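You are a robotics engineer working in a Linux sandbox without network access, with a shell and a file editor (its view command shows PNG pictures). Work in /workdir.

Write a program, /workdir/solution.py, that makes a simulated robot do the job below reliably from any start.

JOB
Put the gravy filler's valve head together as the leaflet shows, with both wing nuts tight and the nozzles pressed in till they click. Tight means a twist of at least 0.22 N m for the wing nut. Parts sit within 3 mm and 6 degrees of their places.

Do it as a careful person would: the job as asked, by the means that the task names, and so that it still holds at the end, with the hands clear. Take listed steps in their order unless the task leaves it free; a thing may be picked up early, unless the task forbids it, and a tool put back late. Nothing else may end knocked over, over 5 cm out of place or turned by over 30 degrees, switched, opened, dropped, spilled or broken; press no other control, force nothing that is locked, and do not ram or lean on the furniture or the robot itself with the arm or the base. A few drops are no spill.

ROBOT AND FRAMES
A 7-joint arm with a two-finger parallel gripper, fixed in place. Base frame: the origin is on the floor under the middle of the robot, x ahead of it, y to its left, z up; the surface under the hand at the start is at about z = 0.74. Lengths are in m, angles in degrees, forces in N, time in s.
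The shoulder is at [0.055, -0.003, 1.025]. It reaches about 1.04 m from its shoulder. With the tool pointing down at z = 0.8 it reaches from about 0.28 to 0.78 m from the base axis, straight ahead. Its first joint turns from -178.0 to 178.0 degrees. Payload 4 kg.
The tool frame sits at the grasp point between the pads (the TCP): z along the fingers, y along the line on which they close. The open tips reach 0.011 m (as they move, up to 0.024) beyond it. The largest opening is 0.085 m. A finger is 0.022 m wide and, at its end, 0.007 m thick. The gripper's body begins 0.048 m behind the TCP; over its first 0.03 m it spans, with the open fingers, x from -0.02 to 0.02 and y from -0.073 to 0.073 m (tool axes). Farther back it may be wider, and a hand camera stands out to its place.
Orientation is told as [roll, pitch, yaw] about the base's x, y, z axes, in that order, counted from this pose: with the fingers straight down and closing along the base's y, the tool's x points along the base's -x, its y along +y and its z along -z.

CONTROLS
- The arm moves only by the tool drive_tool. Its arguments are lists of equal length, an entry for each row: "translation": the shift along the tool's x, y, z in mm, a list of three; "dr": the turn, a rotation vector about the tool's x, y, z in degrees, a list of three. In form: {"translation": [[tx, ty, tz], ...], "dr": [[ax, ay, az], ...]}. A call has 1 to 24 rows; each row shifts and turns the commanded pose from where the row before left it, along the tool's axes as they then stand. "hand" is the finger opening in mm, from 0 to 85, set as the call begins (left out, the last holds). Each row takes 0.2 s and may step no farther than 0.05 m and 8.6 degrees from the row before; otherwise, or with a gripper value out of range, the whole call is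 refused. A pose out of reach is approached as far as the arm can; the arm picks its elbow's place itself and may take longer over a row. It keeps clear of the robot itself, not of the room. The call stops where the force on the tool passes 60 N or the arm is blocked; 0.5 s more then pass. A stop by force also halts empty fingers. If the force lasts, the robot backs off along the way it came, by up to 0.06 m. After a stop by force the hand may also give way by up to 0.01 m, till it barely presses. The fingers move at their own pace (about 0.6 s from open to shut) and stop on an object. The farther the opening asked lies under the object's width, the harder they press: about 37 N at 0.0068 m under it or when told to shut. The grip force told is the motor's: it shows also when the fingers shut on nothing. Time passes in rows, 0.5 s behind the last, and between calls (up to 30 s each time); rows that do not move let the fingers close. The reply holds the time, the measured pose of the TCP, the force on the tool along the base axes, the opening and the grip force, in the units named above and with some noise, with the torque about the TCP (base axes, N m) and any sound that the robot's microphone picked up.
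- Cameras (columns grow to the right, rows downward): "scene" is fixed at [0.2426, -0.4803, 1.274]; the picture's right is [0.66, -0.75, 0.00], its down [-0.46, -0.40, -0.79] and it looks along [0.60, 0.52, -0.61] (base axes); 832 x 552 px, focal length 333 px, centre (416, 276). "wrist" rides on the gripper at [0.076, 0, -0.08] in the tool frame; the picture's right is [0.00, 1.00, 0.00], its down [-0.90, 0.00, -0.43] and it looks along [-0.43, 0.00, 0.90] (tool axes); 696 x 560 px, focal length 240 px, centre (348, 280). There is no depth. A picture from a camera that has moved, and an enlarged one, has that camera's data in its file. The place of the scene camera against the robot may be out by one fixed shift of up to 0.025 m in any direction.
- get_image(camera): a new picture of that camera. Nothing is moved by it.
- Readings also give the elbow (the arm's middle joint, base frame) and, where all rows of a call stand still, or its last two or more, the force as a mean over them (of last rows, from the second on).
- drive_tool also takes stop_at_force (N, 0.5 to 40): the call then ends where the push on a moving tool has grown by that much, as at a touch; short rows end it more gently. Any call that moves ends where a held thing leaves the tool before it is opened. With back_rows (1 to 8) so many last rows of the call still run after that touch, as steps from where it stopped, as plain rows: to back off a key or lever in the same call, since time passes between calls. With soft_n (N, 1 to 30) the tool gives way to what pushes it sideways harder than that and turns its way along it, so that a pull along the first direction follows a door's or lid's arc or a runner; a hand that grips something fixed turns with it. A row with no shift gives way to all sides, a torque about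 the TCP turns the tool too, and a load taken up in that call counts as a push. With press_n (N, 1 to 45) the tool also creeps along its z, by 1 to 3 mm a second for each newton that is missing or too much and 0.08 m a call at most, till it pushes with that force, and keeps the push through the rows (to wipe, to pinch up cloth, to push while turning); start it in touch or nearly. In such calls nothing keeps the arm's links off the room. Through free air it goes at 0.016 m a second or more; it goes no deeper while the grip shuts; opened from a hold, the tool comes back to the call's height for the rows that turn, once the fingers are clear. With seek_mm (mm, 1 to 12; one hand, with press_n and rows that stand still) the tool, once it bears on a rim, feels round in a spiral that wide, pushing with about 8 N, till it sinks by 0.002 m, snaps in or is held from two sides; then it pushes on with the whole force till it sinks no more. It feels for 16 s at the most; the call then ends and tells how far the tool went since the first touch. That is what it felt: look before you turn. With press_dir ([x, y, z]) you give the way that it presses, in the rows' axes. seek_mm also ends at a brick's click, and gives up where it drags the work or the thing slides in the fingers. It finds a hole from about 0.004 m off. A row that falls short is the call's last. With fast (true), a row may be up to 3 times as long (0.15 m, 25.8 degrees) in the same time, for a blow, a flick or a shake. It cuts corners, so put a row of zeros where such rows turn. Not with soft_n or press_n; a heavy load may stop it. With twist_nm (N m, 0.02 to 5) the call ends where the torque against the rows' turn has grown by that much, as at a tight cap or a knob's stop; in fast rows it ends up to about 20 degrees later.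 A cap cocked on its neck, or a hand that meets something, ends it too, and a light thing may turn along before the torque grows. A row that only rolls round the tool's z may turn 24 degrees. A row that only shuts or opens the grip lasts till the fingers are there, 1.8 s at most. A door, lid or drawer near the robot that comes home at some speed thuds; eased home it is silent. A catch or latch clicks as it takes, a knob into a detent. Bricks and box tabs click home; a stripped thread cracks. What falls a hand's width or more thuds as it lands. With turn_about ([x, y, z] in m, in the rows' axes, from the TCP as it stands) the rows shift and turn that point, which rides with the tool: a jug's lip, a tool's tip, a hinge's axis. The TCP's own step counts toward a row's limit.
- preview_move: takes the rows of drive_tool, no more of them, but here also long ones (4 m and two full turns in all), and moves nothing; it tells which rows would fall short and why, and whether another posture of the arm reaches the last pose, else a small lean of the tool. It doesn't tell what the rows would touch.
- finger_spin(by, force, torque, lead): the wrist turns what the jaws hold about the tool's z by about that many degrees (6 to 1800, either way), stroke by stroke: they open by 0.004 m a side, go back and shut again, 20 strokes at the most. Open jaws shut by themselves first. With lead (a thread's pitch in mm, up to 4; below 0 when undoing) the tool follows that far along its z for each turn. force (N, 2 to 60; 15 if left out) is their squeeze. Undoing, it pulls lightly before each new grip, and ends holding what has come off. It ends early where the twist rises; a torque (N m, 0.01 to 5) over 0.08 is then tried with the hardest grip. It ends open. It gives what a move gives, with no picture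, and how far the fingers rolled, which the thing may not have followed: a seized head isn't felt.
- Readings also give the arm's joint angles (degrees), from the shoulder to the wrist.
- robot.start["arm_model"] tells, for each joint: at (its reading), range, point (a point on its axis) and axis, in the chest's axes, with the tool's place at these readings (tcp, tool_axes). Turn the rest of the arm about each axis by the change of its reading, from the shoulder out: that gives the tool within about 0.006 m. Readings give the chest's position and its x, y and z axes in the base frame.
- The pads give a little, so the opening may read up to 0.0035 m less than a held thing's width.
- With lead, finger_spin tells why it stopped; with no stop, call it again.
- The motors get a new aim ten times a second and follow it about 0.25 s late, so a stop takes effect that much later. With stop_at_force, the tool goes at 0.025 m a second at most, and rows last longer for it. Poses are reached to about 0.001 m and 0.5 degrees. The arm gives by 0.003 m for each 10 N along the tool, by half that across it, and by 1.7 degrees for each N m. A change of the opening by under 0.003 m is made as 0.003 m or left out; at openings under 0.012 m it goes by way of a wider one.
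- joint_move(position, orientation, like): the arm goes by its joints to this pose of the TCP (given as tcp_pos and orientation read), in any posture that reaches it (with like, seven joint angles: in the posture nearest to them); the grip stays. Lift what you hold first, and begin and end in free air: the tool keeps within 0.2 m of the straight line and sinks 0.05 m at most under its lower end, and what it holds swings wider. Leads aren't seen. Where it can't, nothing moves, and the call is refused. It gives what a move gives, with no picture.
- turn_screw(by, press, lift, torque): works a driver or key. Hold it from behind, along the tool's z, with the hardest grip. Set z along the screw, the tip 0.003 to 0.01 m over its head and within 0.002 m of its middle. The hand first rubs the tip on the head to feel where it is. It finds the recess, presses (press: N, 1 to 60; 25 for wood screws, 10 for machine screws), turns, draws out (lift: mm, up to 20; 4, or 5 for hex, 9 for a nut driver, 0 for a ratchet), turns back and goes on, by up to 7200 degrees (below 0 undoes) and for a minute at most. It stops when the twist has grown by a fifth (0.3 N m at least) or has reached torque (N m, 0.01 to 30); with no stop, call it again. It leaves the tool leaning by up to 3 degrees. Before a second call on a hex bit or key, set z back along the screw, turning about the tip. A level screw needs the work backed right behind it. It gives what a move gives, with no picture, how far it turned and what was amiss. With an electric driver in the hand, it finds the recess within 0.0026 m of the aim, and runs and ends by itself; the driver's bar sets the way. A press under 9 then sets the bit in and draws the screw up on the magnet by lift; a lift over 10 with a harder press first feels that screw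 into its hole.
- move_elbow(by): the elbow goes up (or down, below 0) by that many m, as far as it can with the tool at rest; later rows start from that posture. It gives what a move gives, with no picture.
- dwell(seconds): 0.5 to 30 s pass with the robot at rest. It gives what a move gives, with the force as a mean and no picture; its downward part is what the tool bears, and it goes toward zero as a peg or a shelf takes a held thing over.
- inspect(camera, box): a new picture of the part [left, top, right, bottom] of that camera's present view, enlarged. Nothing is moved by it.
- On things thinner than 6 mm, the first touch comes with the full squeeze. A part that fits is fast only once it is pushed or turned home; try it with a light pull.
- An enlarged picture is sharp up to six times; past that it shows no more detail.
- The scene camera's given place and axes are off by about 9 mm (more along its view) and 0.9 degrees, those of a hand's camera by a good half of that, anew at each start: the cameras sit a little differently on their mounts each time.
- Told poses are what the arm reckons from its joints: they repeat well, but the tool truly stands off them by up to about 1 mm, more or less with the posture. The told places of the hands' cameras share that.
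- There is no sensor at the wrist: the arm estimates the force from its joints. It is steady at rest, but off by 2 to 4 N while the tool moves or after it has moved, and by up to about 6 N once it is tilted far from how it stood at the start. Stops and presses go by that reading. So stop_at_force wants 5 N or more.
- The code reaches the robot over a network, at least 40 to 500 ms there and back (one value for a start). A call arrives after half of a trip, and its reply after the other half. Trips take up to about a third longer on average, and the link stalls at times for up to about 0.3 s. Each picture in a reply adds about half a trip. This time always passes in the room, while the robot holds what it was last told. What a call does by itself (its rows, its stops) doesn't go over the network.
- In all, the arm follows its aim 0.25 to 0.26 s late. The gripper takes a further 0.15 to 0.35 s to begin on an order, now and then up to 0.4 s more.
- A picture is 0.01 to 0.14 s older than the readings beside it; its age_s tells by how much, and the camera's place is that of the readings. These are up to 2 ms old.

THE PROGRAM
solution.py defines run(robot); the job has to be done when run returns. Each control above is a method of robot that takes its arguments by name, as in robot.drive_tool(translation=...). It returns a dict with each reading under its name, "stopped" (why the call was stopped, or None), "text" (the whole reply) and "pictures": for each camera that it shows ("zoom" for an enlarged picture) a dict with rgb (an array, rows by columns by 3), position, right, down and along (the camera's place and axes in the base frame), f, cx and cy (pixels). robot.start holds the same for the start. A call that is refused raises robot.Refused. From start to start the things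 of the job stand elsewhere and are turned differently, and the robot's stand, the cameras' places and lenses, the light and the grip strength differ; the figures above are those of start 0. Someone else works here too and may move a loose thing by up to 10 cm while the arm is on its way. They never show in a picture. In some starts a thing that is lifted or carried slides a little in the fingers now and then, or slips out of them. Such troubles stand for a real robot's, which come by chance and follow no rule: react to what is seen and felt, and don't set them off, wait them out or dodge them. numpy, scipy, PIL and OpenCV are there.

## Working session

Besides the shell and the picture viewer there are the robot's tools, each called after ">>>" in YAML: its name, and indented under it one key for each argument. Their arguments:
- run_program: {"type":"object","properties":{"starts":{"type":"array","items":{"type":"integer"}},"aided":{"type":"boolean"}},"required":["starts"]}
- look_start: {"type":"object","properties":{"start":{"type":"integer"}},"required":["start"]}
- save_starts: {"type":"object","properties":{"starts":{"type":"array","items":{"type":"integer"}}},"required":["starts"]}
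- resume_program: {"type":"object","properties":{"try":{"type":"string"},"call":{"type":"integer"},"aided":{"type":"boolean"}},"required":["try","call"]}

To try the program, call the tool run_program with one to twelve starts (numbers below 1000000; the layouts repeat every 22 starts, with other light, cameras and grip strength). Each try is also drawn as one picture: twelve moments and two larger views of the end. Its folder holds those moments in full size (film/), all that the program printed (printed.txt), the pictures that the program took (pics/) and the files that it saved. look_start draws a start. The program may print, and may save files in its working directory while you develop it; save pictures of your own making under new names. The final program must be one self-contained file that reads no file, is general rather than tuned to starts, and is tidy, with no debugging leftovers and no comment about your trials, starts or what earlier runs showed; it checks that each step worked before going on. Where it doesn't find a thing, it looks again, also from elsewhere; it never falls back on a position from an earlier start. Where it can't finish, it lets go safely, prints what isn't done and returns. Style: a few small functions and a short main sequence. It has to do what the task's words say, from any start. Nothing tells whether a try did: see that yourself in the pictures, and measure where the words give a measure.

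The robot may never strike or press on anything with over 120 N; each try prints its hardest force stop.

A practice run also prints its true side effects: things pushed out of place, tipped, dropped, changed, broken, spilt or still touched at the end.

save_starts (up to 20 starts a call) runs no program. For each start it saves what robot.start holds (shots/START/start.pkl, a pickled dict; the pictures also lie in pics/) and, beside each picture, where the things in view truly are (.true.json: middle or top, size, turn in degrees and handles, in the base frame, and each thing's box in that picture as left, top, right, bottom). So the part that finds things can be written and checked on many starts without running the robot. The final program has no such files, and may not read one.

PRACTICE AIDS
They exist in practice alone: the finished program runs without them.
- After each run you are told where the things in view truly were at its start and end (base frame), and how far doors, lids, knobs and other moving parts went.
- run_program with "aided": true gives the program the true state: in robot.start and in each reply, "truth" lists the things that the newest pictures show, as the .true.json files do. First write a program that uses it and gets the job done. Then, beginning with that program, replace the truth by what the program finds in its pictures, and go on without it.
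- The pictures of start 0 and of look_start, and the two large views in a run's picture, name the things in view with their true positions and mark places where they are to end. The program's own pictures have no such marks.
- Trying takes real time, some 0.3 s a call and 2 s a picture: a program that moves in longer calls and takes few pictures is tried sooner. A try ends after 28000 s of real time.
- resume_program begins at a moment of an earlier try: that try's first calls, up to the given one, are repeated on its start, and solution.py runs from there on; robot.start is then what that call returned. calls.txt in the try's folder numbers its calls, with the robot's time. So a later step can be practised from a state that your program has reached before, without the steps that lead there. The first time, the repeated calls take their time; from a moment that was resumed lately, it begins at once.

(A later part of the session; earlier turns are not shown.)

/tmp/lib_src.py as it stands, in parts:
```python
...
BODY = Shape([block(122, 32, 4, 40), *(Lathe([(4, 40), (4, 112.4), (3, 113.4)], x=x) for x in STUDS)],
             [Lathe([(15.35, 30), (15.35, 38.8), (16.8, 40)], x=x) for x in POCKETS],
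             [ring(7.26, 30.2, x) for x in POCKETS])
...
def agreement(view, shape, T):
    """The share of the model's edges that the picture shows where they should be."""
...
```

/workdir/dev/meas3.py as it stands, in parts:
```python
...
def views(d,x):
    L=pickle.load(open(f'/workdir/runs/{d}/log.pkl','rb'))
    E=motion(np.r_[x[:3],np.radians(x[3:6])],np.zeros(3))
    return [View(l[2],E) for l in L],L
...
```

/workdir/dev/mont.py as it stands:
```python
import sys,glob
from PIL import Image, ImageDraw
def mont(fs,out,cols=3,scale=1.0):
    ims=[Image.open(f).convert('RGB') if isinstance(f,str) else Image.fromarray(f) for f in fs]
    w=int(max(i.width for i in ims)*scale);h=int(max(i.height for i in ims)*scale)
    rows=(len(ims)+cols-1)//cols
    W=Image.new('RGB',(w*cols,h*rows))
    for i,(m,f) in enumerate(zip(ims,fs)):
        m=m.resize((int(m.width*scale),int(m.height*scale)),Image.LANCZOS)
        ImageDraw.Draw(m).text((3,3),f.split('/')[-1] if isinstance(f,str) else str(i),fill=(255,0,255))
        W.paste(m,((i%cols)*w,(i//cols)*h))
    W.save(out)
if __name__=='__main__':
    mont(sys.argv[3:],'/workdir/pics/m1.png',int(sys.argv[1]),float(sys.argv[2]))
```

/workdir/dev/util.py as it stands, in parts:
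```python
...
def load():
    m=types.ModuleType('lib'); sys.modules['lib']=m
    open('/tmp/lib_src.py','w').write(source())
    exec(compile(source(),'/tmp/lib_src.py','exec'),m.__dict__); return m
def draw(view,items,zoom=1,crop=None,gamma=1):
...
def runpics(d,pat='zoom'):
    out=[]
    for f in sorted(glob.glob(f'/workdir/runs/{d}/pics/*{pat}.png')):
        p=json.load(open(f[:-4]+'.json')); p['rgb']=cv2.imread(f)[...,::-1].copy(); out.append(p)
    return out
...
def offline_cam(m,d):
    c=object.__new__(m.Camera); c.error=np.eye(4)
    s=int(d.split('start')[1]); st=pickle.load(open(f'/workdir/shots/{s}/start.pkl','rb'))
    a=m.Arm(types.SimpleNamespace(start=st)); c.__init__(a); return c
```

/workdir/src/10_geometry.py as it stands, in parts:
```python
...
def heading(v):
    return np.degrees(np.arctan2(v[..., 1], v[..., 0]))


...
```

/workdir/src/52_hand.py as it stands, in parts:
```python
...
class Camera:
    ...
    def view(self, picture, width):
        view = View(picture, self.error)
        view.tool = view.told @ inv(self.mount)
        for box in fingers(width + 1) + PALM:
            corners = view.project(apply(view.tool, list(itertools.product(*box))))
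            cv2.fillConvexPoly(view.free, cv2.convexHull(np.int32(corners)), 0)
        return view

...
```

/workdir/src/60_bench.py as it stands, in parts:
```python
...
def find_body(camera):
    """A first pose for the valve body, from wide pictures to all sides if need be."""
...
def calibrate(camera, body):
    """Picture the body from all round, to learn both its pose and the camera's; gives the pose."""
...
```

>>> run_program:
  starts: [4,5,7,8,9,10,11,12,14,17,19,21]
  aided: true

```text
start 4: the program ran to its end; ended at 182 s after 119 calls; force stops 0; side effects: none; picture: runs/014_start4/film.png
truly, at the start (base frame, m): valve seat middle [0.696, 0.442, 0.769], turned -118.0 degrees; valve seat middle [0.635, 0.146, 0.755], turned -86.0 degrees; valve seat middle [0.486, 0.025, 0.751], turned 151.0 degrees; poppet middle [0.445, 0.273, 0.759], turned -79.0 degrees; poppet middle [0.676, 0.204, 0.759], turned -108.0 degrees; poppet middle [0.835, 0.348, 0.759], turned -51.0 degrees; spring middle [0.592, 0.497, 0.753], turned -122.0 degrees; spring middle [0.469, 0.244, 0.749], turned -86.0 degrees; spring middle [0.747, 0.063, 0.753], turned -128.0 degrees; sight tube middle [0.568, -0.391, 0.765], turned 19.0 degrees; sight tube middle [0.772, -0.258, 0.765], turned 75.0 degrees; sight tube middle [0.65, -0.42, 0.76], turned 7.0 degrees; head cover middle [0.676, 0.029, 0.758], turned -89.0 degrees; wing nut middle [0.565, -0.112, 0.749], turned 12.0 degrees; wing nut middle [0.755, -0.369, 0.749], turned -150.0 degrees; nozzle middle [0.426, -0.038, 0.752], turned -2.0 degrees
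truly, at the end (base frame, m): valve seat middle [0.696, 0.442, 0.769], turned -118.0 degrees; valve seat middle [0.635, 0.146, 0.755], turned -86.0 degrees; valve seat middle [0.486, 0.025, 0.751], turned 151.0 degrees; poppet middle [0.445, 0.273, 0.759], turned -79.0 degrees; poppet middle [0.676, 0.204, 0.759], turned -108.0 degrees; poppet middle [0.835, 0.348, 0.759], turned -51.0 degrees; spring middle [0.592, 0.497, 0.753], turned -122.0 degrees; spring middle [0.469, 0.244, 0.749], turned -86.0 degrees; spring middle [0.747, 0.063, 0.753], turned -128.0 degrees; sight tube middle [0.568, -0.391, 0.765], turned 19.0 degrees; sight tube middle [0.772, -0.258, 0.765], turned 75.0 degrees; sight tube middle [0.65, -0.42, 0.76], turned 7.0 degrees; head cover middle [0.676, 0.029, 0.758], turned -89.0 degrees; wing nut middle [0.565, -0.112, 0.749], turned 12.0 degrees; wing nut middle [0.755, -0.369, 0.749], turned -150.0 degrees; nozzle middle [0.426, -0.038, 0.752], turned -2.0 degrees
err [ 0.1  0.1 -0.1] [0.46 0.52 0.48] 2.6 j3 65.5 body [549.9  49.9 740.3] 89.96 [ 2.1 -2.2  4. ] 16

start 5: the program ran to its end; ended at 175 s after 119 calls; force stops 0; side effects: none; picture: runs/014_start5/film.png
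truly, at the start (base frame, m): valve seat middle [0.662, 0.088, 0.769], turned -149.0 degrees; valve seat middle [0.741, 0.238, 0.751], turned 163.0 degrees; valve seat middle [0.489, -0.127, 0.751], turned -159.0 degrees; poppet middle [0.588, 0.294, 0.759], turned -3.0 degrees; poppet middle [0.71, -0.063, 0.759], turned 10.0 degrees; poppet middle [0.419, -0.153, 0.759], turned 170.0 degrees; spring middle [0.724, 0.011, 0.771], turned -91.0 degrees; spring middle [0.489, 0.075, 0.753], turned -55.0 degrees; spring middle [0.612, 0.08, 0.771], turned 4.0 degrees; sight tube middle [0.593, -0.667, 0.765], turned -154.0 degrees; sight tube middle [0.766, -0.618, 0.765], turned 83.0 degrees; sight tube middle [0.642, -0.367, 0.765], turned -74.0 degrees; head cover middle [0.719, -0.23, 0.758], turned -90.0 degrees; wing nut middle [0.488, -0.34, 0.749], turned 63.0 degrees; wing nut middle [0.563, -0.532, 0.767], turned -63.0 degrees; nozzle middle [0.803, -0.44, 0.752], turned 98.0 degrees
truly, at the end (base frame, m): valve seat middle [0.662, 0.088, 0.769], turned -149.0 degrees; valve seat middle [0.741, 0.238, 0.751], turned 163.0 degrees; valve seat middle [0.489, -0.127, 0.751], turned -159.0 degrees; poppet middle [0.588, 0.294, 0.759], turned -3.0 degrees; poppet middle [0.71, -0.063, 0.759], turned 10.0 degrees; poppet middle [0.419, -0.153, 0.759], turned 170.0 degrees; spring middle [0.724, 0.011, 0.771], turned -91.0 degrees; spring middle [0.489, 0.075, 0.753], turned -55.0 degrees; spring middle [0.612, 0.08, 0.771], turned 4.0 degrees; sight tube middle [0.593, -0.667, 0.765], turned -154.0 degrees; sight tube middle [0.766, -0.618, 0.765], turned 83.0 degrees; sight tube middle [0.642, -0.367, 0.765], turned -74.0 degrees; head cover middle [0.719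, -0.23, 0.758], turned -90.0 degrees; wing nut middle [0.488, -0.34, 0.749], turned 63.0 degrees; wing nut middle [0.563, -0.532, 0.767], turned -63.0 degrees; nozzle middle [0.803, -0.44, 0.752], turned 98.0 degrees
err [-0.1 -0.  -0.1] [0.43 0.63 0.37] 2.6 j3 55.1 body [ 549.6 -200.8  740.3] 89.95 [1.7 2.7 1.9] 16

start 7: the program crashed; ended at 46 s after 20 calls; force stops 0; side effects: none; picture: runs/014_start7/film.png
truly, at the start (base frame, m): valve seat middle [0.578, 0.455, 0.751], turned -178.0 degrees; valve seat middle [0.566, 0.201, 0.755], turned 64.0 degrees; valve seat middle [0.446, 0.436, 0.751], turned 23.0 degrees; poppet middle [0.596, 0.173, 0.752], turned -113.0 degrees; poppet middle [0.413, 0.149, 0.759], turned 112.0 degrees; poppet middle [0.456, 0.181, 0.752], turned -69.0 degrees; spring middle [0.641, 0.312, 0.771], turned 34.0 degrees; spring middle [0.804, 0.257, 0.753], turned 78.0 degrees; spring middle [0.643, 0.424, 0.771], turned 63.0 degrees; sight tube middle [0.54, -0.157, 0.76], turned 131.0 degrees; sight tube middle [0.617, -0.259, 0.783], turned -3.0 degrees; sight tube middle [0.476, -0.404, 0.765], turned 26.0 degrees; head cover middle [0.665, -0.017, 0.758], turned -104.0 degrees; wing nut middle [0.505, -0.284, 0.753], turned 135.0 degrees; wing nut middle [0.738, -0.176, 0.752], turned 136.0 degrees; nozzle middle [0.792, -0.301, 0.752], turned -170.0 degrees
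truly, at the end (base frame, m): valve seat middle [0.578, 0.455, 0.751], turned -178.0 degrees; valve seat middle [0.566, 0.201, 0.755], turned 64.0 degrees; valve seat middle [0.446, 0.436, 0.751], turned 23.0 degrees; poppet middle [0.596, 0.173, 0.752], turned -113.0 degrees; poppet middle [0.413, 0.149, 0.759], turned 112.0 degrees; poppet middle [0.456, 0.181, 0.752], turned -69.0 degrees; spring middle [0.641, 0.312, 0.771], turned 34.0 degrees; spring middle [0.804, 0.257, 0.753], turned 78.0 degrees; spring middle [0.643, 0.424, 0.771], turned 63.0 degrees; sight tube middle [0.54, -0.157, 0.76], turned 131.0 degrees; sight tube middle [0.617, -0.259, 0.783], turned -3.0 degrees; head cover middle [0.665, -0.017, 0.758], turned -104.0 degrees; wing nut middle [0.505, -0.284, 0.753], turned 135.0 degrees; wing nut middle [0.738, -0.176, 0.752], turned 136.0 degrees; nozzle middle [0.373, -0.085, 0.752], turned 92.0 degrees; drying board middle [0.577, 0.329, 0.749], turned -92.0 degrees
Traceback (most recent call last):
  File "solution.py", line 19, in run
    body=find_body(cam); tag[0]='cal'; body=calibrate(cam,body); az=heading(body[:3,3])
                                            ~~~~~~~~~^^^^^^^^^^
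  File "<string>", line 610, in calibrate
<run_path>.Trouble: the pictures of the valve body don't agree

start 8: the program ran to its end; ended at 211 s after 123 calls; force stops 0; side effects: none; picture: runs/014_start8/film.png
truly, at the start (base frame, m): valve seat middle [0.551, 0.042, 0.755], turned 6.0 degrees; valve seat middle [0.492, 0.17, 0.755], turned -89.0 degrees; valve seat middle [0.614, -0.05, 0.751], turned -10.0 degrees; poppet middle [0.454, 0.335, 0.759], turned -88.0 degrees; poppet middle [0.617, 0.396, 0.759], turned 59.0 degrees; poppet middle [0.746, -0.223, 0.759], turned -168.0 degrees; spring middle [0.735, 0.092, 0.771], turned 123.0 degrees; spring middle [0.458, 0.284, 0.753], turned 155.0 degrees; spring middle [0.481, 0.109, 0.753], turned -51.0 degrees; sight tube middle [0.475, -0.342, 0.765], turned 145.0 degrees; sight tube middle [0.588, -0.342, 0.783], turned -21.0 degrees; sight tube middle [0.677, -0.362, 0.783], turned -134.0 degrees; head cover middle [0.675, -0.092, 0.758], turned -90.0 degrees; wing nut middle [0.516, -0.561, 0.749], turned -130.0 degrees; nozzle middle [0.827, -0.456, 0.752], turned -105.0 degrees; nozzle middle [0.67, -0.251, 0.752], turned -30.0 degrees
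truly, at the end (base frame, m): valve seat middle [0.551, 0.042, 0.755], turned 6.0 degrees; valve seat middle [0.492, 0.17, 0.755], turned -89.0 degrees; valve seat middle [0.614, -0.05, 0.751], turned -10.0 degrees; poppet middle [0.454, 0.335, 0.759], turned -88.0 degrees; poppet middle [0.617, 0.396, 0.759], turned 59.0 degrees; poppet middle [0.746, -0.223, 0.759], turned -168.0 degrees; spring middle [0.735, 0.092, 0.771], turned 123.0 degrees; spring middle [0.458, 0.284, 0.753], turned 155.0 degrees; spring middle [0.481, 0.109, 0.753], turned -51.0 degrees; sight tube middle [0.475, -0.342, 0.765], turned 145.0 degrees; sight tube middle [0.588, -0.342, 0.783], turned -21.0 degrees; sight tube middle [0.677, -0.362, 0.783], turned -134.0 degrees; head cover middle [0.675, -0.092, 0.758], turned -90.0 degrees; wing nut middle [0.516, -0.561, 0.749], turned -130.0 degrees; nozzle middle [0.827, -0.456, 0.752], turned -105.0 degrees; nozzle middle [0.67, -0.251, 0.752], turned -30.0 degrees
err [-0.   0.   0.1] [0.49 0.49 0.44] 2.3 j3 60.6 body [ 549.1 -100.1  740. ] 89.96 [-0.7  2.   6.5] 17

start 9: the program ran to its end; ended at 170 s after 119 calls; force stops 0; side effects: none; picture: runs/014_start9/film.png
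truly, at the start (base frame, m): valve seat middle [0.721, 0.104, 0.751], turned -140.0 degrees; valve seat middle [0.479, 0.222, 0.755], turned 89.0 degrees; valve seat middle [0.492, 0.339, 0.755], turned 83.0 degrees; poppet middle [0.688, 0.095, 0.759], turned -51.0 degrees; poppet middle [0.895, 0.223, 0.759], turned 130.0 degrees; poppet middle [0.618, 0.426, 0.752], turned 144.0 degrees; spring middle [0.697, 0.397, 0.753], turned -165.0 degrees; spring middle [0.669, 0.349, 0.771], turned -99.0 degrees; spring middle [0.526, 0.132, 0.753], turned 34.0 degrees; sight tube middle [0.672, -0.084, 0.76], turned 113.0 degrees; sight tube middle [0.737, -0.489, 0.765], turned -32.0 degrees; sight tube middle [0.47, -0.444, 0.76], turned -75.0 degrees; head cover middle [0.737, -0.067, 0.758], turned -84.0 degrees; wing nut middle [0.527, -0.331, 0.767], turned 170.0 degrees; wing nut middle [0.662, -0.193, 0.749], turned -156.0 degrees; nozzle middle [0.41, -0.106, 0.752], turned 22.0 degrees
truly, at the end (base frame, m): valve seat middle [0.721, 0.104, 0.751], turned -140.0 degrees; valve seat middle [0.479, 0.222, 0.755], turned 89.0 degrees; valve seat middle [0.492, 0.339, 0.755], turned 83.0 degrees; poppet middle [0.688, 0.095, 0.759], turned -51.0 degrees; poppet middle [0.895, 0.223, 0.759], turned 130.0 degrees; poppet middle [0.618, 0.426, 0.752], turned 144.0 degrees; spring middle [0.697, 0.397, 0.753], turned -165.0 degrees; spring middle [0.669, 0.349, 0.771], turned -99.0 degrees; sight tube middle [0.672, -0.084, 0.76], turned 113.0 degrees; sight tube middle [0.737, -0.489, 0.765], turned -32.0 degrees; sight tube middle [0.47, -0.444, 0.76], turned -75.0 degrees; head cover middle [0.737, -0.067, 0.758], turned -84.0 degrees; wing nut middle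 [0.527, -0.331, 0.767], turned 170.0 degrees; wing nut middle [0.662, -0.193, 0.749], turned -156.0 degrees; nozzle middle [0.909, -0.33, 0.752], turned -63.0 degrees; drying board middle [0.632, 0.278, 0.749], turned -94.0 degrees
err [ 0.1 -0.  -0. ] [0.42 0.48 0.53] 2.0 j3 42.7 body [600.7 -50.  740. ] 89.96 [-5.5  5.4 11.9] 16

start 10: the program ran to its end; ended at 160 s after 119 calls; force stops 0; side effects: none; picture: runs/014_start10/film.png
truly, at the start (base frame, m): valve seat middle [0.49, 0.16, 0.751], turned 35.0 degrees; valve seat middle [0.482, 0.081, 0.751], turned 100.0 degrees; valve seat middle [0.539, 0.463, 0.751], turned -79.0 degrees; poppet middle [0.788, 0.427, 0.759], turned -125.0 degrees; poppet middle [0.376, 0.28, 0.759], turned -97.0 degrees; poppet middle [0.469, -0.033, 0.752], turned 85.0 degrees; spring middle [0.646, 0.314, 0.771], turned -108.0 degrees; spring middle [0.617, 0.065, 0.753], turned -33.0 degrees; spring middle [0.762, 0.38, 0.753], turned 121.0 degrees; sight tube middle [0.675, -0.448, 0.765], turned -53.0 degrees; sight tube middle [0.652, -0.123, 0.76], turned 46.0 degrees; sight tube middle [0.473, -0.265, 0.76], turned -91.0 degrees; head cover middle [0.71, -0.009, 0.758], turned -85.0 degrees; wing nut middle [0.588, -0.253, 0.767], turned 90.0 degrees; wing nut middle [0.504, -0.322, 0.753], turned 41.0 degrees; nozzle middle [0.824, -0.24, 0.752], turned -46.0 degrees
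truly, at the end (base frame, m): valve seat middle [0.49, 0.16, 0.751], turned 35.0 degrees; valve seat middle [0.482, 0.081, 0.751], turned 100.0 degrees; valve seat middle [0.539, 0.463, 0.751], turned -79.0 degrees; poppet middle [0.788, 0.427, 0.759], turned -125.0 degrees; poppet middle [0.376, 0.28, 0.759], turned -97.0 degrees; poppet middle [0.469, -0.033, 0.752], turned 85.0 degrees; spring middle [0.646, 0.314, 0.771], turned -108.0 degrees; spring middle [0.617, 0.065, 0.753], turned -33.0 degrees; spring middle [0.762, 0.38, 0.753], turned 121.0 degrees; sight tube middle [0.675, -0.448, 0.765], turned -53.0 degrees; sight tube middle [0.652, -0.123, 0.76], turned 46.0 degrees; sight tube middle [0.473, -0.265, 0.76], turned -91.0 degrees; head cover middle [0.71, -0.009, 0.758], turned -85.0 degrees; wing nut middle [0.588, -0.253, 0.767], turned 90.0 degrees; wing nut middle [0.504, -0.322, 0.753], turned 41.0 degrees; nozzle middle [0.824, -0.24, 0.752], turned -46.0 degrees
err [-0.  -0.  -0.1] [0.48 0.5  0.5 ] 2.1 j3 71.0 body [549.1   0.4 740.2] 90.06 [-1.4 -2.8  0.4] 16

start 11: the program ran to its end; ended at 172 s after 119 calls; force stops 0; side effects: none; picture: runs/014_start11/film.png
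truly, at the start (base frame, m): valve seat middle [0.499, 0.374, 0.757], turned 116.0 degrees; valve seat middle [0.792, 0.298, 0.751], turned 76.0 degrees; valve seat middle [0.685, 0.486, 0.751], turned 108.0 degrees; poppet middle [0.473, 0.12, 0.759], turned -20.0 degrees; poppet middle [0.761, 0.138, 0.759], turned -163.0 degrees; poppet middle [0.618, -0.015, 0.759], turned -159.0 degrees; spring middle [0.717, 0.344, 0.771], turned -77.0 degrees; spring middle [0.486, 0.487, 0.753], turned 101.0 degrees; spring middle [0.67, 0.324, 0.771], turned 1.0 degrees; sight tube middle [0.472, -0.067, 0.765], turned -118.0 degrees; sight tube middle [0.623, -0.414, 0.76], turned 176.0 degrees; sight tube middle [0.476, -0.298, 0.765], turned 16.0 degrees; head cover middle [0.675, 0.05, 0.758], turned -90.0 degrees; wing nut middle [0.528, -0.166, 0.767], turned -121.0 degrees; wing nut middle [0.703, -0.12, 0.749], turned 157.0 degrees; nozzle middle [0.369, -0.12, 0.752], turned 130.0 degrees
truly, at the end (base frame, m): valve seat middle [0.499, 0.374, 0.757], turned 116.0 degrees; valve seat middle [0.792, 0.298, 0.751], turned 76.0 degrees; valve seat middle [0.685, 0.486, 0.751], turned 108.0 degrees; poppet middle [0.473, 0.12, 0.759], turned -20.0 degrees; poppet middle [0.761, 0.138, 0.759], turned -163.0 degrees; poppet middle [0.618, -0.015, 0.759], turned -159.0 degrees; spring middle [0.717, 0.344, 0.771], turned -77.0 degrees; spring middle [0.486, 0.487, 0.753], turned 101.0 degrees; spring middle [0.67, 0.324, 0.771], turned 1.0 degrees; sight tube middle [0.472, -0.067, 0.765], turned -118.0 degrees; sight tube middle [0.623, -0.414, 0.76], turned 176.0 degrees; sight tube middle [0.476, -0.298, 0.765], turned 16.0 degrees; head cover middle [0.675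, 0.05, 0.758], turned -90.0 degrees; wing nut middle [0.528, -0.166, 0.767], turned -121.0 degrees; wing nut middle [0.703, -0.12, 0.749], turned 157.0 degrees; nozzle middle [0.369, -0.12, 0.752], turned 130.0 degrees
err [-0.1  0.  -0.2] [0.42 0.54 0.37] 1.8 j3 70.5 body [550.2  49.3 740.2] 90.05 [-2.6  3.7 -7.8] 16

start 12: the program ran to its end; ended at 154 s after 119 calls; force stops 0; side effects: none; picture: runs/014_start12/film.png
truly, at the start (base frame, m): valve seat middle [0.347, -0.615, 0.751], turned -37.0 degrees; valve seat middle [0.383, -0.548, 0.755], turned 87.0 degrees; valve seat middle [0.585, -0.473, 0.751], turned 165.0 degrees; poppet middle [0.31, -0.739, 0.759], turned 12.0 degrees; poppet middle [0.24, -0.504, 0.759], turned 121.0 degrees; poppet middle [0.331, -0.79, 0.759], turned 62.0 degrees; spring middle [0.346, -0.658, 0.753], turned -83.0 degrees; spring middle [0.25, -0.626, 0.753], turned 150.0 degrees; spring middle [0.407, -0.593, 0.753], turned 54.0 degrees; sight tube middle [-0.267, -0.549, 0.76], turned 86.0 degrees; sight tube middle [0.124, -0.457, 0.765], turned 153.0 degrees; sight tube middle [-0.071, -0.686, 0.783], turned -88.0 degrees; head cover middle [0.2, -0.675, 0.758], turned -180.0 degrees; wing nut middle [-0.047, -0.769, 0.749], turned -113.0 degrees; wing nut middle [-0.112, -0.762, 0.752], turned 46.0 degrees; nozzle middle [0.194, -0.392, 0.752], turned 65.0 degrees
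truly, at the end (base frame, m): valve seat middle [0.347, -0.615, 0.751], turned -37.0 degrees; valve seat middle [0.383, -0.548, 0.755], turned 87.0 degrees; valve seat middle [0.585, -0.473, 0.751], turned 165.0 degrees; poppet middle [0.31, -0.739, 0.759], turned 12.0 degrees; poppet middle [0.24, -0.504, 0.759], turned 121.0 degrees; poppet middle [0.331, -0.79, 0.759], turned 62.0 degrees; spring middle [0.346, -0.658, 0.753], turned -83.0 degrees; spring middle [0.25, -0.626, 0.753], turned 150.0 degrees; spring middle [0.407, -0.593, 0.753], turned 54.0 degrees; sight tube middle [-0.267, -0.549, 0.76], turned 86.0 degrees; sight tube middle [0.124, -0.457, 0.765], turned 153.0 degrees; sight tube middle [-0.071, -0.686, 0.783], turned -88.0 degrees; head cover middle [0.2, -0.675, 0.758], turned -180.0 degrees; wing nut middle [-0.047, -0.769, 0.749], turned -113.0 degrees; wing nut middle [-0.112, -0.762, 0.752], turned 46.0 degrees; nozzle middle [0.194, -0.392, 0.752], turned 65.0 degrees
err [ 0.  -0.1 -0. ] [0.59 0.52 0.45] 1.8 j3 50.2 body [ 200.1 -549.6  740.2] -0.01 [ 0.8 -3.5 -5.3] 16

start 14: the program ran to its end; ended at 191 s after 119 calls; force stops 0; side effects: none; picture: runs/014_start14/film.png
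truly, at the start (base frame, m): valve seat middle [0.567, 0.497, 0.751], turned -174.0 degrees; valve seat middle [0.481, 0.371, 0.755], turned -89.0 degrees; valve seat middle [0.588, 0.267, 0.769], turned 1.0 degrees; poppet middle [0.482, 0.246, 0.759], turned 70.0 degrees; poppet middle [0.752, 0.189, 0.759], turned -19.0 degrees; poppet middle [0.77, 0.35, 0.759], turned -155.0 degrees; spring middle [0.601, 0.205, 0.749], turned 132.0 degrees; spring middle [0.456, 0.342, 0.753], turned -111.0 degrees; spring middle [0.491, 0.052, 0.753], turned 67.0 degrees; sight tube middle [0.686, 0.168, 0.76], turned -179.0 degrees; sight tube middle [0.643, -0.42, 0.76], turned -178.0 degrees; sight tube middle [0.475, -0.252, 0.765], turned -53.0 degrees; head cover middle [0.625, 0.034, 0.753], turned 91.0 degrees; wing nut middle [0.557, -0.393, 0.749], turned 126.0 degrees; wing nut middle [0.38, -0.301, 0.749], turned 114.0 degrees; nozzle middle [0.405, -0.365, 0.752], turned -93.0 degrees
truly, at the end (base frame, m): valve seat middle [0.567, 0.497, 0.751], turned -174.0 degrees; valve seat middle [0.481, 0.371, 0.755], turned -89.0 degrees; valve seat middle [0.588, 0.267, 0.769], turned 1.0 degrees; poppet middle [0.482, 0.246, 0.759], turned 70.0 degrees; poppet middle [0.77, 0.35, 0.759], turned -155.0 degrees; spring middle [0.601, 0.205, 0.749], turned 132.0 degrees; spring middle [0.456, 0.342, 0.753], turned -111.0 degrees; spring middle [0.491, 0.052, 0.753], turned 67.0 degrees; sight tube middle [0.686, 0.168, 0.76], turned -179.0 degrees; sight tube middle [0.643, -0.42, 0.76], turned -178.0 degrees; sight tube middle [0.475, -0.252, 0.765], turned -53.0 degrees; head cover middle [0.625, 0.034, 0.753], turned 91.0 degrees; wing nut middle [0.557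, -0.393, 0.749], turned 126.0 degrees; wing nut middle [0.38, -0.301, 0.749], turned 114.0 degrees; nozzle middle [0.405, -0.365, 0.752], turned -93.0 degrees; nozzle middle [0.826, -0.214, 0.752], turned 27.0 degrees
err [ 0.  -0.  -0.2] [0.42 0.45 0.52] 1.7 j3 72.6 body [550.2  49.9 740.1] 89.96 [1.9 0.6 7.8] 16

start 17: the program crashed; ended at 47 s after 22 calls; force stops 0; side effects: none; picture: runs/014_start17/film.png
truly, at the start (base frame, m): valve seat middle [0.476, 0.42, 0.755], turned -90.0 degrees; valve seat middle [0.455, 0.469, 0.751], turned 176.0 degrees; valve seat middle [0.795, 0.493, 0.751], turned 17.0 degrees; poppet middle [0.751, 0.128, 0.759], turned 145.0 degrees; poppet middle [0.547, 0.235, 0.752], turned 91.0 degrees; poppet middle [0.706, 0.572, 0.759], turned 76.0 degrees; spring middle [0.669, 0.495, 0.771], turned -177.0 degrees; spring middle [0.517, 0.293, 0.753], turned 78.0 degrees; spring middle [0.607, 0.259, 0.753], turned 89.0 degrees; sight tube middle [0.735, -0.048, 0.765], turned 1.0 degrees; sight tube middle [0.641, -0.257, 0.783], turned -101.0 degrees; sight tube middle [0.616, -0.339, 0.765], turned 8.0 degrees; head cover middle [0.667, 0.076, 0.758], turned -87.0 degrees; wing nut middle [0.589, -0.162, 0.767], turned -88.0 degrees; wing nut middle [0.497, -0.217, 0.749], turned -99.0 degrees; nozzle middle [0.52, -0.322, 0.752], turned -133.0 degrees
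truly, at the end (base frame, m): valve seat middle [0.476, 0.42, 0.755], turned -90.0 degrees; valve seat middle [0.455, 0.469, 0.751], turned 176.0 degrees; valve seat middle [0.795, 0.493, 0.751], turned 17.0 degrees; poppet middle [0.751, 0.128, 0.759], turned 145.0 degrees; poppet middle [0.547, 0.235, 0.752], turned 91.0 degrees; poppet middle [0.706, 0.572, 0.759], turned 76.0 degrees; spring middle [0.669, 0.495, 0.771], turned -177.0 degrees; spring middle [0.517, 0.293, 0.753], turned 78.0 degrees; spring middle [0.607, 0.259, 0.753], turned 89.0 degrees; sight tube middle [0.735, -0.048, 0.765], turned 1.0 degrees; sight tube middle [0.641, -0.257, 0.783], turned -101.0 degrees; sight tube middle [0.616, -0.339, 0.765], turned 8.0 degrees; head cover middle [0.667, 0.076, 0.758], turned -87.0 degrees; wing nut middle [0.589, -0.162, 0.767], turned -88.0 degrees; wing nut middle [0.497, -0.217, 0.749], turned -99.0 degrees; nozzle middle [0.52, -0.322, 0.752], turned -133.0 degrees
Traceback (most recent call last):
  File "solution.py", line 19, in run
    body=find_body(cam); tag[0]='cal'; body=calibrate(cam,body); az=heading(body[:3,3])
                                            ~~~~~~~~~^^^^^^^^^^
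  File "<string>", line 610, in calibrate
<run_path>.Trouble: the pictures of the valve body don't agree

start 19: the program ran to its end; ended at 180 s after 119 calls; force stops 0; side effects: none; picture: runs/014_start19/film.png
truly, at the start (base frame, m): valve seat middle [0.789, 0.375, 0.755], turned 84.0 degrees; valve seat middle [0.624, 0.367, 0.769], turned -121.0 degrees; valve seat middle [0.711, 0.333, 0.769], turned 161.0 degrees; poppet middle [0.564, 0.585, 0.759], turned 160.0 degrees; poppet middle [0.416, 0.507, 0.759], turned 103.0 degrees; poppet middle [0.455, 0.138, 0.759], turned -158.0 degrees; spring middle [0.609, 0.419, 0.771], turned -24.0 degrees; spring middle [0.487, 0.179, 0.749], turned -93.0 degrees; spring middle [0.756, 0.125, 0.753], turned 48.0 degrees; sight tube middle [0.458, 0.086, 0.76], turned 82.0 degrees; sight tube middle [0.675, -0.109, 0.783], turned -2.0 degrees; sight tube middle [0.671, -0.348, 0.765], turned 163.0 degrees; head cover middle [0.688, 0.078, 0.758], turned -93.0 degrees; wing nut middle [0.559, -0.19, 0.767], turned 43.0 degrees; wing nut middle [0.525, -0.319, 0.753], turned -155.0 degrees; nozzle middle [0.605, 0.016, 0.752], turned -169.0 degrees
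truly, at the end (base frame, m): valve seat middle [0.789, 0.375, 0.755], turned 84.0 degrees; valve seat middle [0.624, 0.367, 0.769], turned -121.0 degrees; valve seat middle [0.711, 0.333, 0.769], turned 161.0 degrees; poppet middle [0.564, 0.585, 0.759], turned 160.0 degrees; poppet middle [0.416, 0.507, 0.759], turned 103.0 degrees; poppet middle [0.455, 0.138, 0.759], turned -158.0 degrees; spring middle [0.609, 0.419, 0.771], turned -24.0 degrees; spring middle [0.487, 0.179, 0.749], turned -93.0 degrees; spring middle [0.756, 0.125, 0.753], turned 48.0 degrees; sight tube middle [0.458, 0.086, 0.76], turned 82.0 degrees; sight tube middle [0.675, -0.109, 0.783], turned -2.0 degrees; sight tube middle [0.671, -0.348, 0.765], turned 163.0 degrees; head cover middle [0.688, 0.078, 0.758], turned -93.0 degrees; nozzle middle [0.605, 0.016, 0.752], turned -169.0 degrees; nozzle middle [0.784, -0.251, 0.752], turned 129.0 degrees; nozzle middle [0.61, -0.064, 0.753], turned -39.0 degrees
err [-0.1  0.  -0.3] [0.46 0.5  0.5 ] 2.6 j3 72.5 body [549.6  99.9 740.1] 89.94 [ 1.  -1.9 -8.6] 16

start 21: the program ran to its end; ended at 171 s after 120 calls; force stops 0; side effects: none; picture: runs/014_start21/film.png
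truly, at the start (base frame, m): valve seat middle [0.776, 0.352, 0.751], turned 161.0 degrees; valve seat middle [0.528, 0.205, 0.757], turned 177.0 degrees; valve seat middle [0.473, 0.319, 0.751], turned 118.0 degrees; poppet middle [0.484, 0.523, 0.759], turned -50.0 degrees; poppet middle [0.757, 0.082, 0.759], turned -173.0 degrees; poppet middle [0.477, 0.215, 0.759], turned 130.0 degrees; spring middle [0.796, 0.414, 0.753], turned 23.0 degrees; spring middle [0.67, 0.44, 0.771], turned 102.0 degrees; spring middle [0.487, 0.386, 0.753], turned 42.0 degrees; sight tube middle [0.548, -0.255, 0.783], turned 88.0 degrees; sight tube middle [0.474, -0.274, 0.765], turned -83.0 degrees; sight tube middle [0.551, -0.395, 0.765], turned -116.0 degrees; head cover middle [0.67, 0.068, 0.758], turned -99.0 degrees; wing nut middle [0.656, -0.385, 0.749], turned -122.0 degrees; wing nut middle [0.484, -0.098, 0.752], turned 85.0 degrees; nozzle middle [0.836, -0.263, 0.752], turned 73.0 degrees
truly, at the end (base frame, m): valve seat middle [0.528, 0.205, 0.757], turned 177.0 degrees; valve seat middle [0.473, 0.319, 0.751], turned 118.0 degrees; poppet middle [0.484, 0.523, 0.759], turned -50.0 degrees; poppet middle [0.477, 0.215, 0.759], turned 130.0 degrees; spring middle [0.796, 0.414, 0.753], turned 23.0 degrees; spring middle [0.67, 0.44, 0.771], turned 102.0 degrees; spring middle [0.487, 0.386, 0.753], turned 42.0 degrees; sight tube middle [0.548, -0.255, 0.783], turned 88.0 degrees; sight tube middle [0.474, -0.274, 0.765], turned -83.0 degrees; sight tube middle [0.551, -0.395, 0.765], turned -116.0 degrees; wing nut middle [0.484, -0.098, 0.752], turned 85.0 degrees; nozzle middle [0.389, 0.054, 0.752], turned 44.0 degrees; nozzle middle [0.63, -0.318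, 0.77], turned -90.0 degrees; drying board middle [0.646, 0.337, 0.749], turned -90.0 degrees
err [ 0.1  0.  -0.1] [0.41 0.5  0.37] 1.7 j3 96.1 body [549.8  49.9 740. ] 90.03 [-2.1 -4.2  1.4] 16
```

```bash
cd /workdir; for d in runs/014*; do tail -1 $d/trace.txt | cut -c1-20; done
```

```text
119 w183 inspect {'c
119 w188 inspect {'c
119 w173 inspect {'c
119 w192 inspect {'c
22 w54 inspect {'cam
119 w191 inspect {'c
120 w188 inspect {'c
119 w197 inspect {'c
119 w180 inspect {'c
20 w50 inspect {'cam
123 w211 inspect {'c
119 w193 inspect {'c
```

```bash
cd /workdir; cat > dev/t_cal.py <<'EOF'
import sys; sys.path.insert(0,'/workdir/dev')
from util import *
m=load(); globals().update({k:v for k,v in m.__dict__.items() if not k.startswith('__')})
ims=[]
for d in sys.argv[1:]:
    cam=offline_cam(m,d); P=iter(runpics(d)); V=[]
    cam.arm.travel=cam.arm.jump=lambda *a,**k:None
    def shoot(*a): V.append(cam.view(next(P),85)); return V[-1]
    cam.shoot=shoot; t=time.time()
    body=find_body(cam); ims.append(draw(V[-1],[(BODY,body)])); print(body[:3,3],heading(body[:3,0]))
    oc=cam.calibrate
    def cal(views,fits,b):
        if len(ims)%6: ims.append(draw(views[-1],[(BODY,views[-1].camera@fits[-1])]))
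        return oc(views,fits,b)
    cam.calibrate=cal
    try: body=calibrate(cam,body)
    except Trouble as e: print(e)
    print(d,body[:3,3],heading(body[:3,0]),cam.error[:3,3],Rotation.from_matrix(cam.error[:3,:3]).as_rotvec(degrees=True),[round(agreement(v,BODY,body),2) for v in V[1:]],time.time()-t)
mont(ims[:12],'pics/m1.png',4,0.65)
EOF
python3 dev/t_cal.py 014_start7 014_start17
```

```text
[550.06  -9.38 738.2 ] 90.06021905655109
the pictures of the valve body don't agree
014_start7 [550.06  -9.38 738.2 ] 90.06021905655109 [-38.33  13.05 -52.19] [ 0.89 -1.56  5.14] [0.08, 0.06, 0.08, 0.07, 0.08, 0.1, 0.08, 0.06] 4.349353790283203
[552.74 101.38 744.52] 90.04828275884506
the pictures of the valve body don't agree
014_start17 [552.74 101.38 744.52] 90.04828275884506 [-132.41   33.97   30.07] [-1.38  4.74 -9.81] [0.08, 0.07, 0.09, 0.02, 0.07, 0.08, 0.06, 0.06] 4.01944899559021
```

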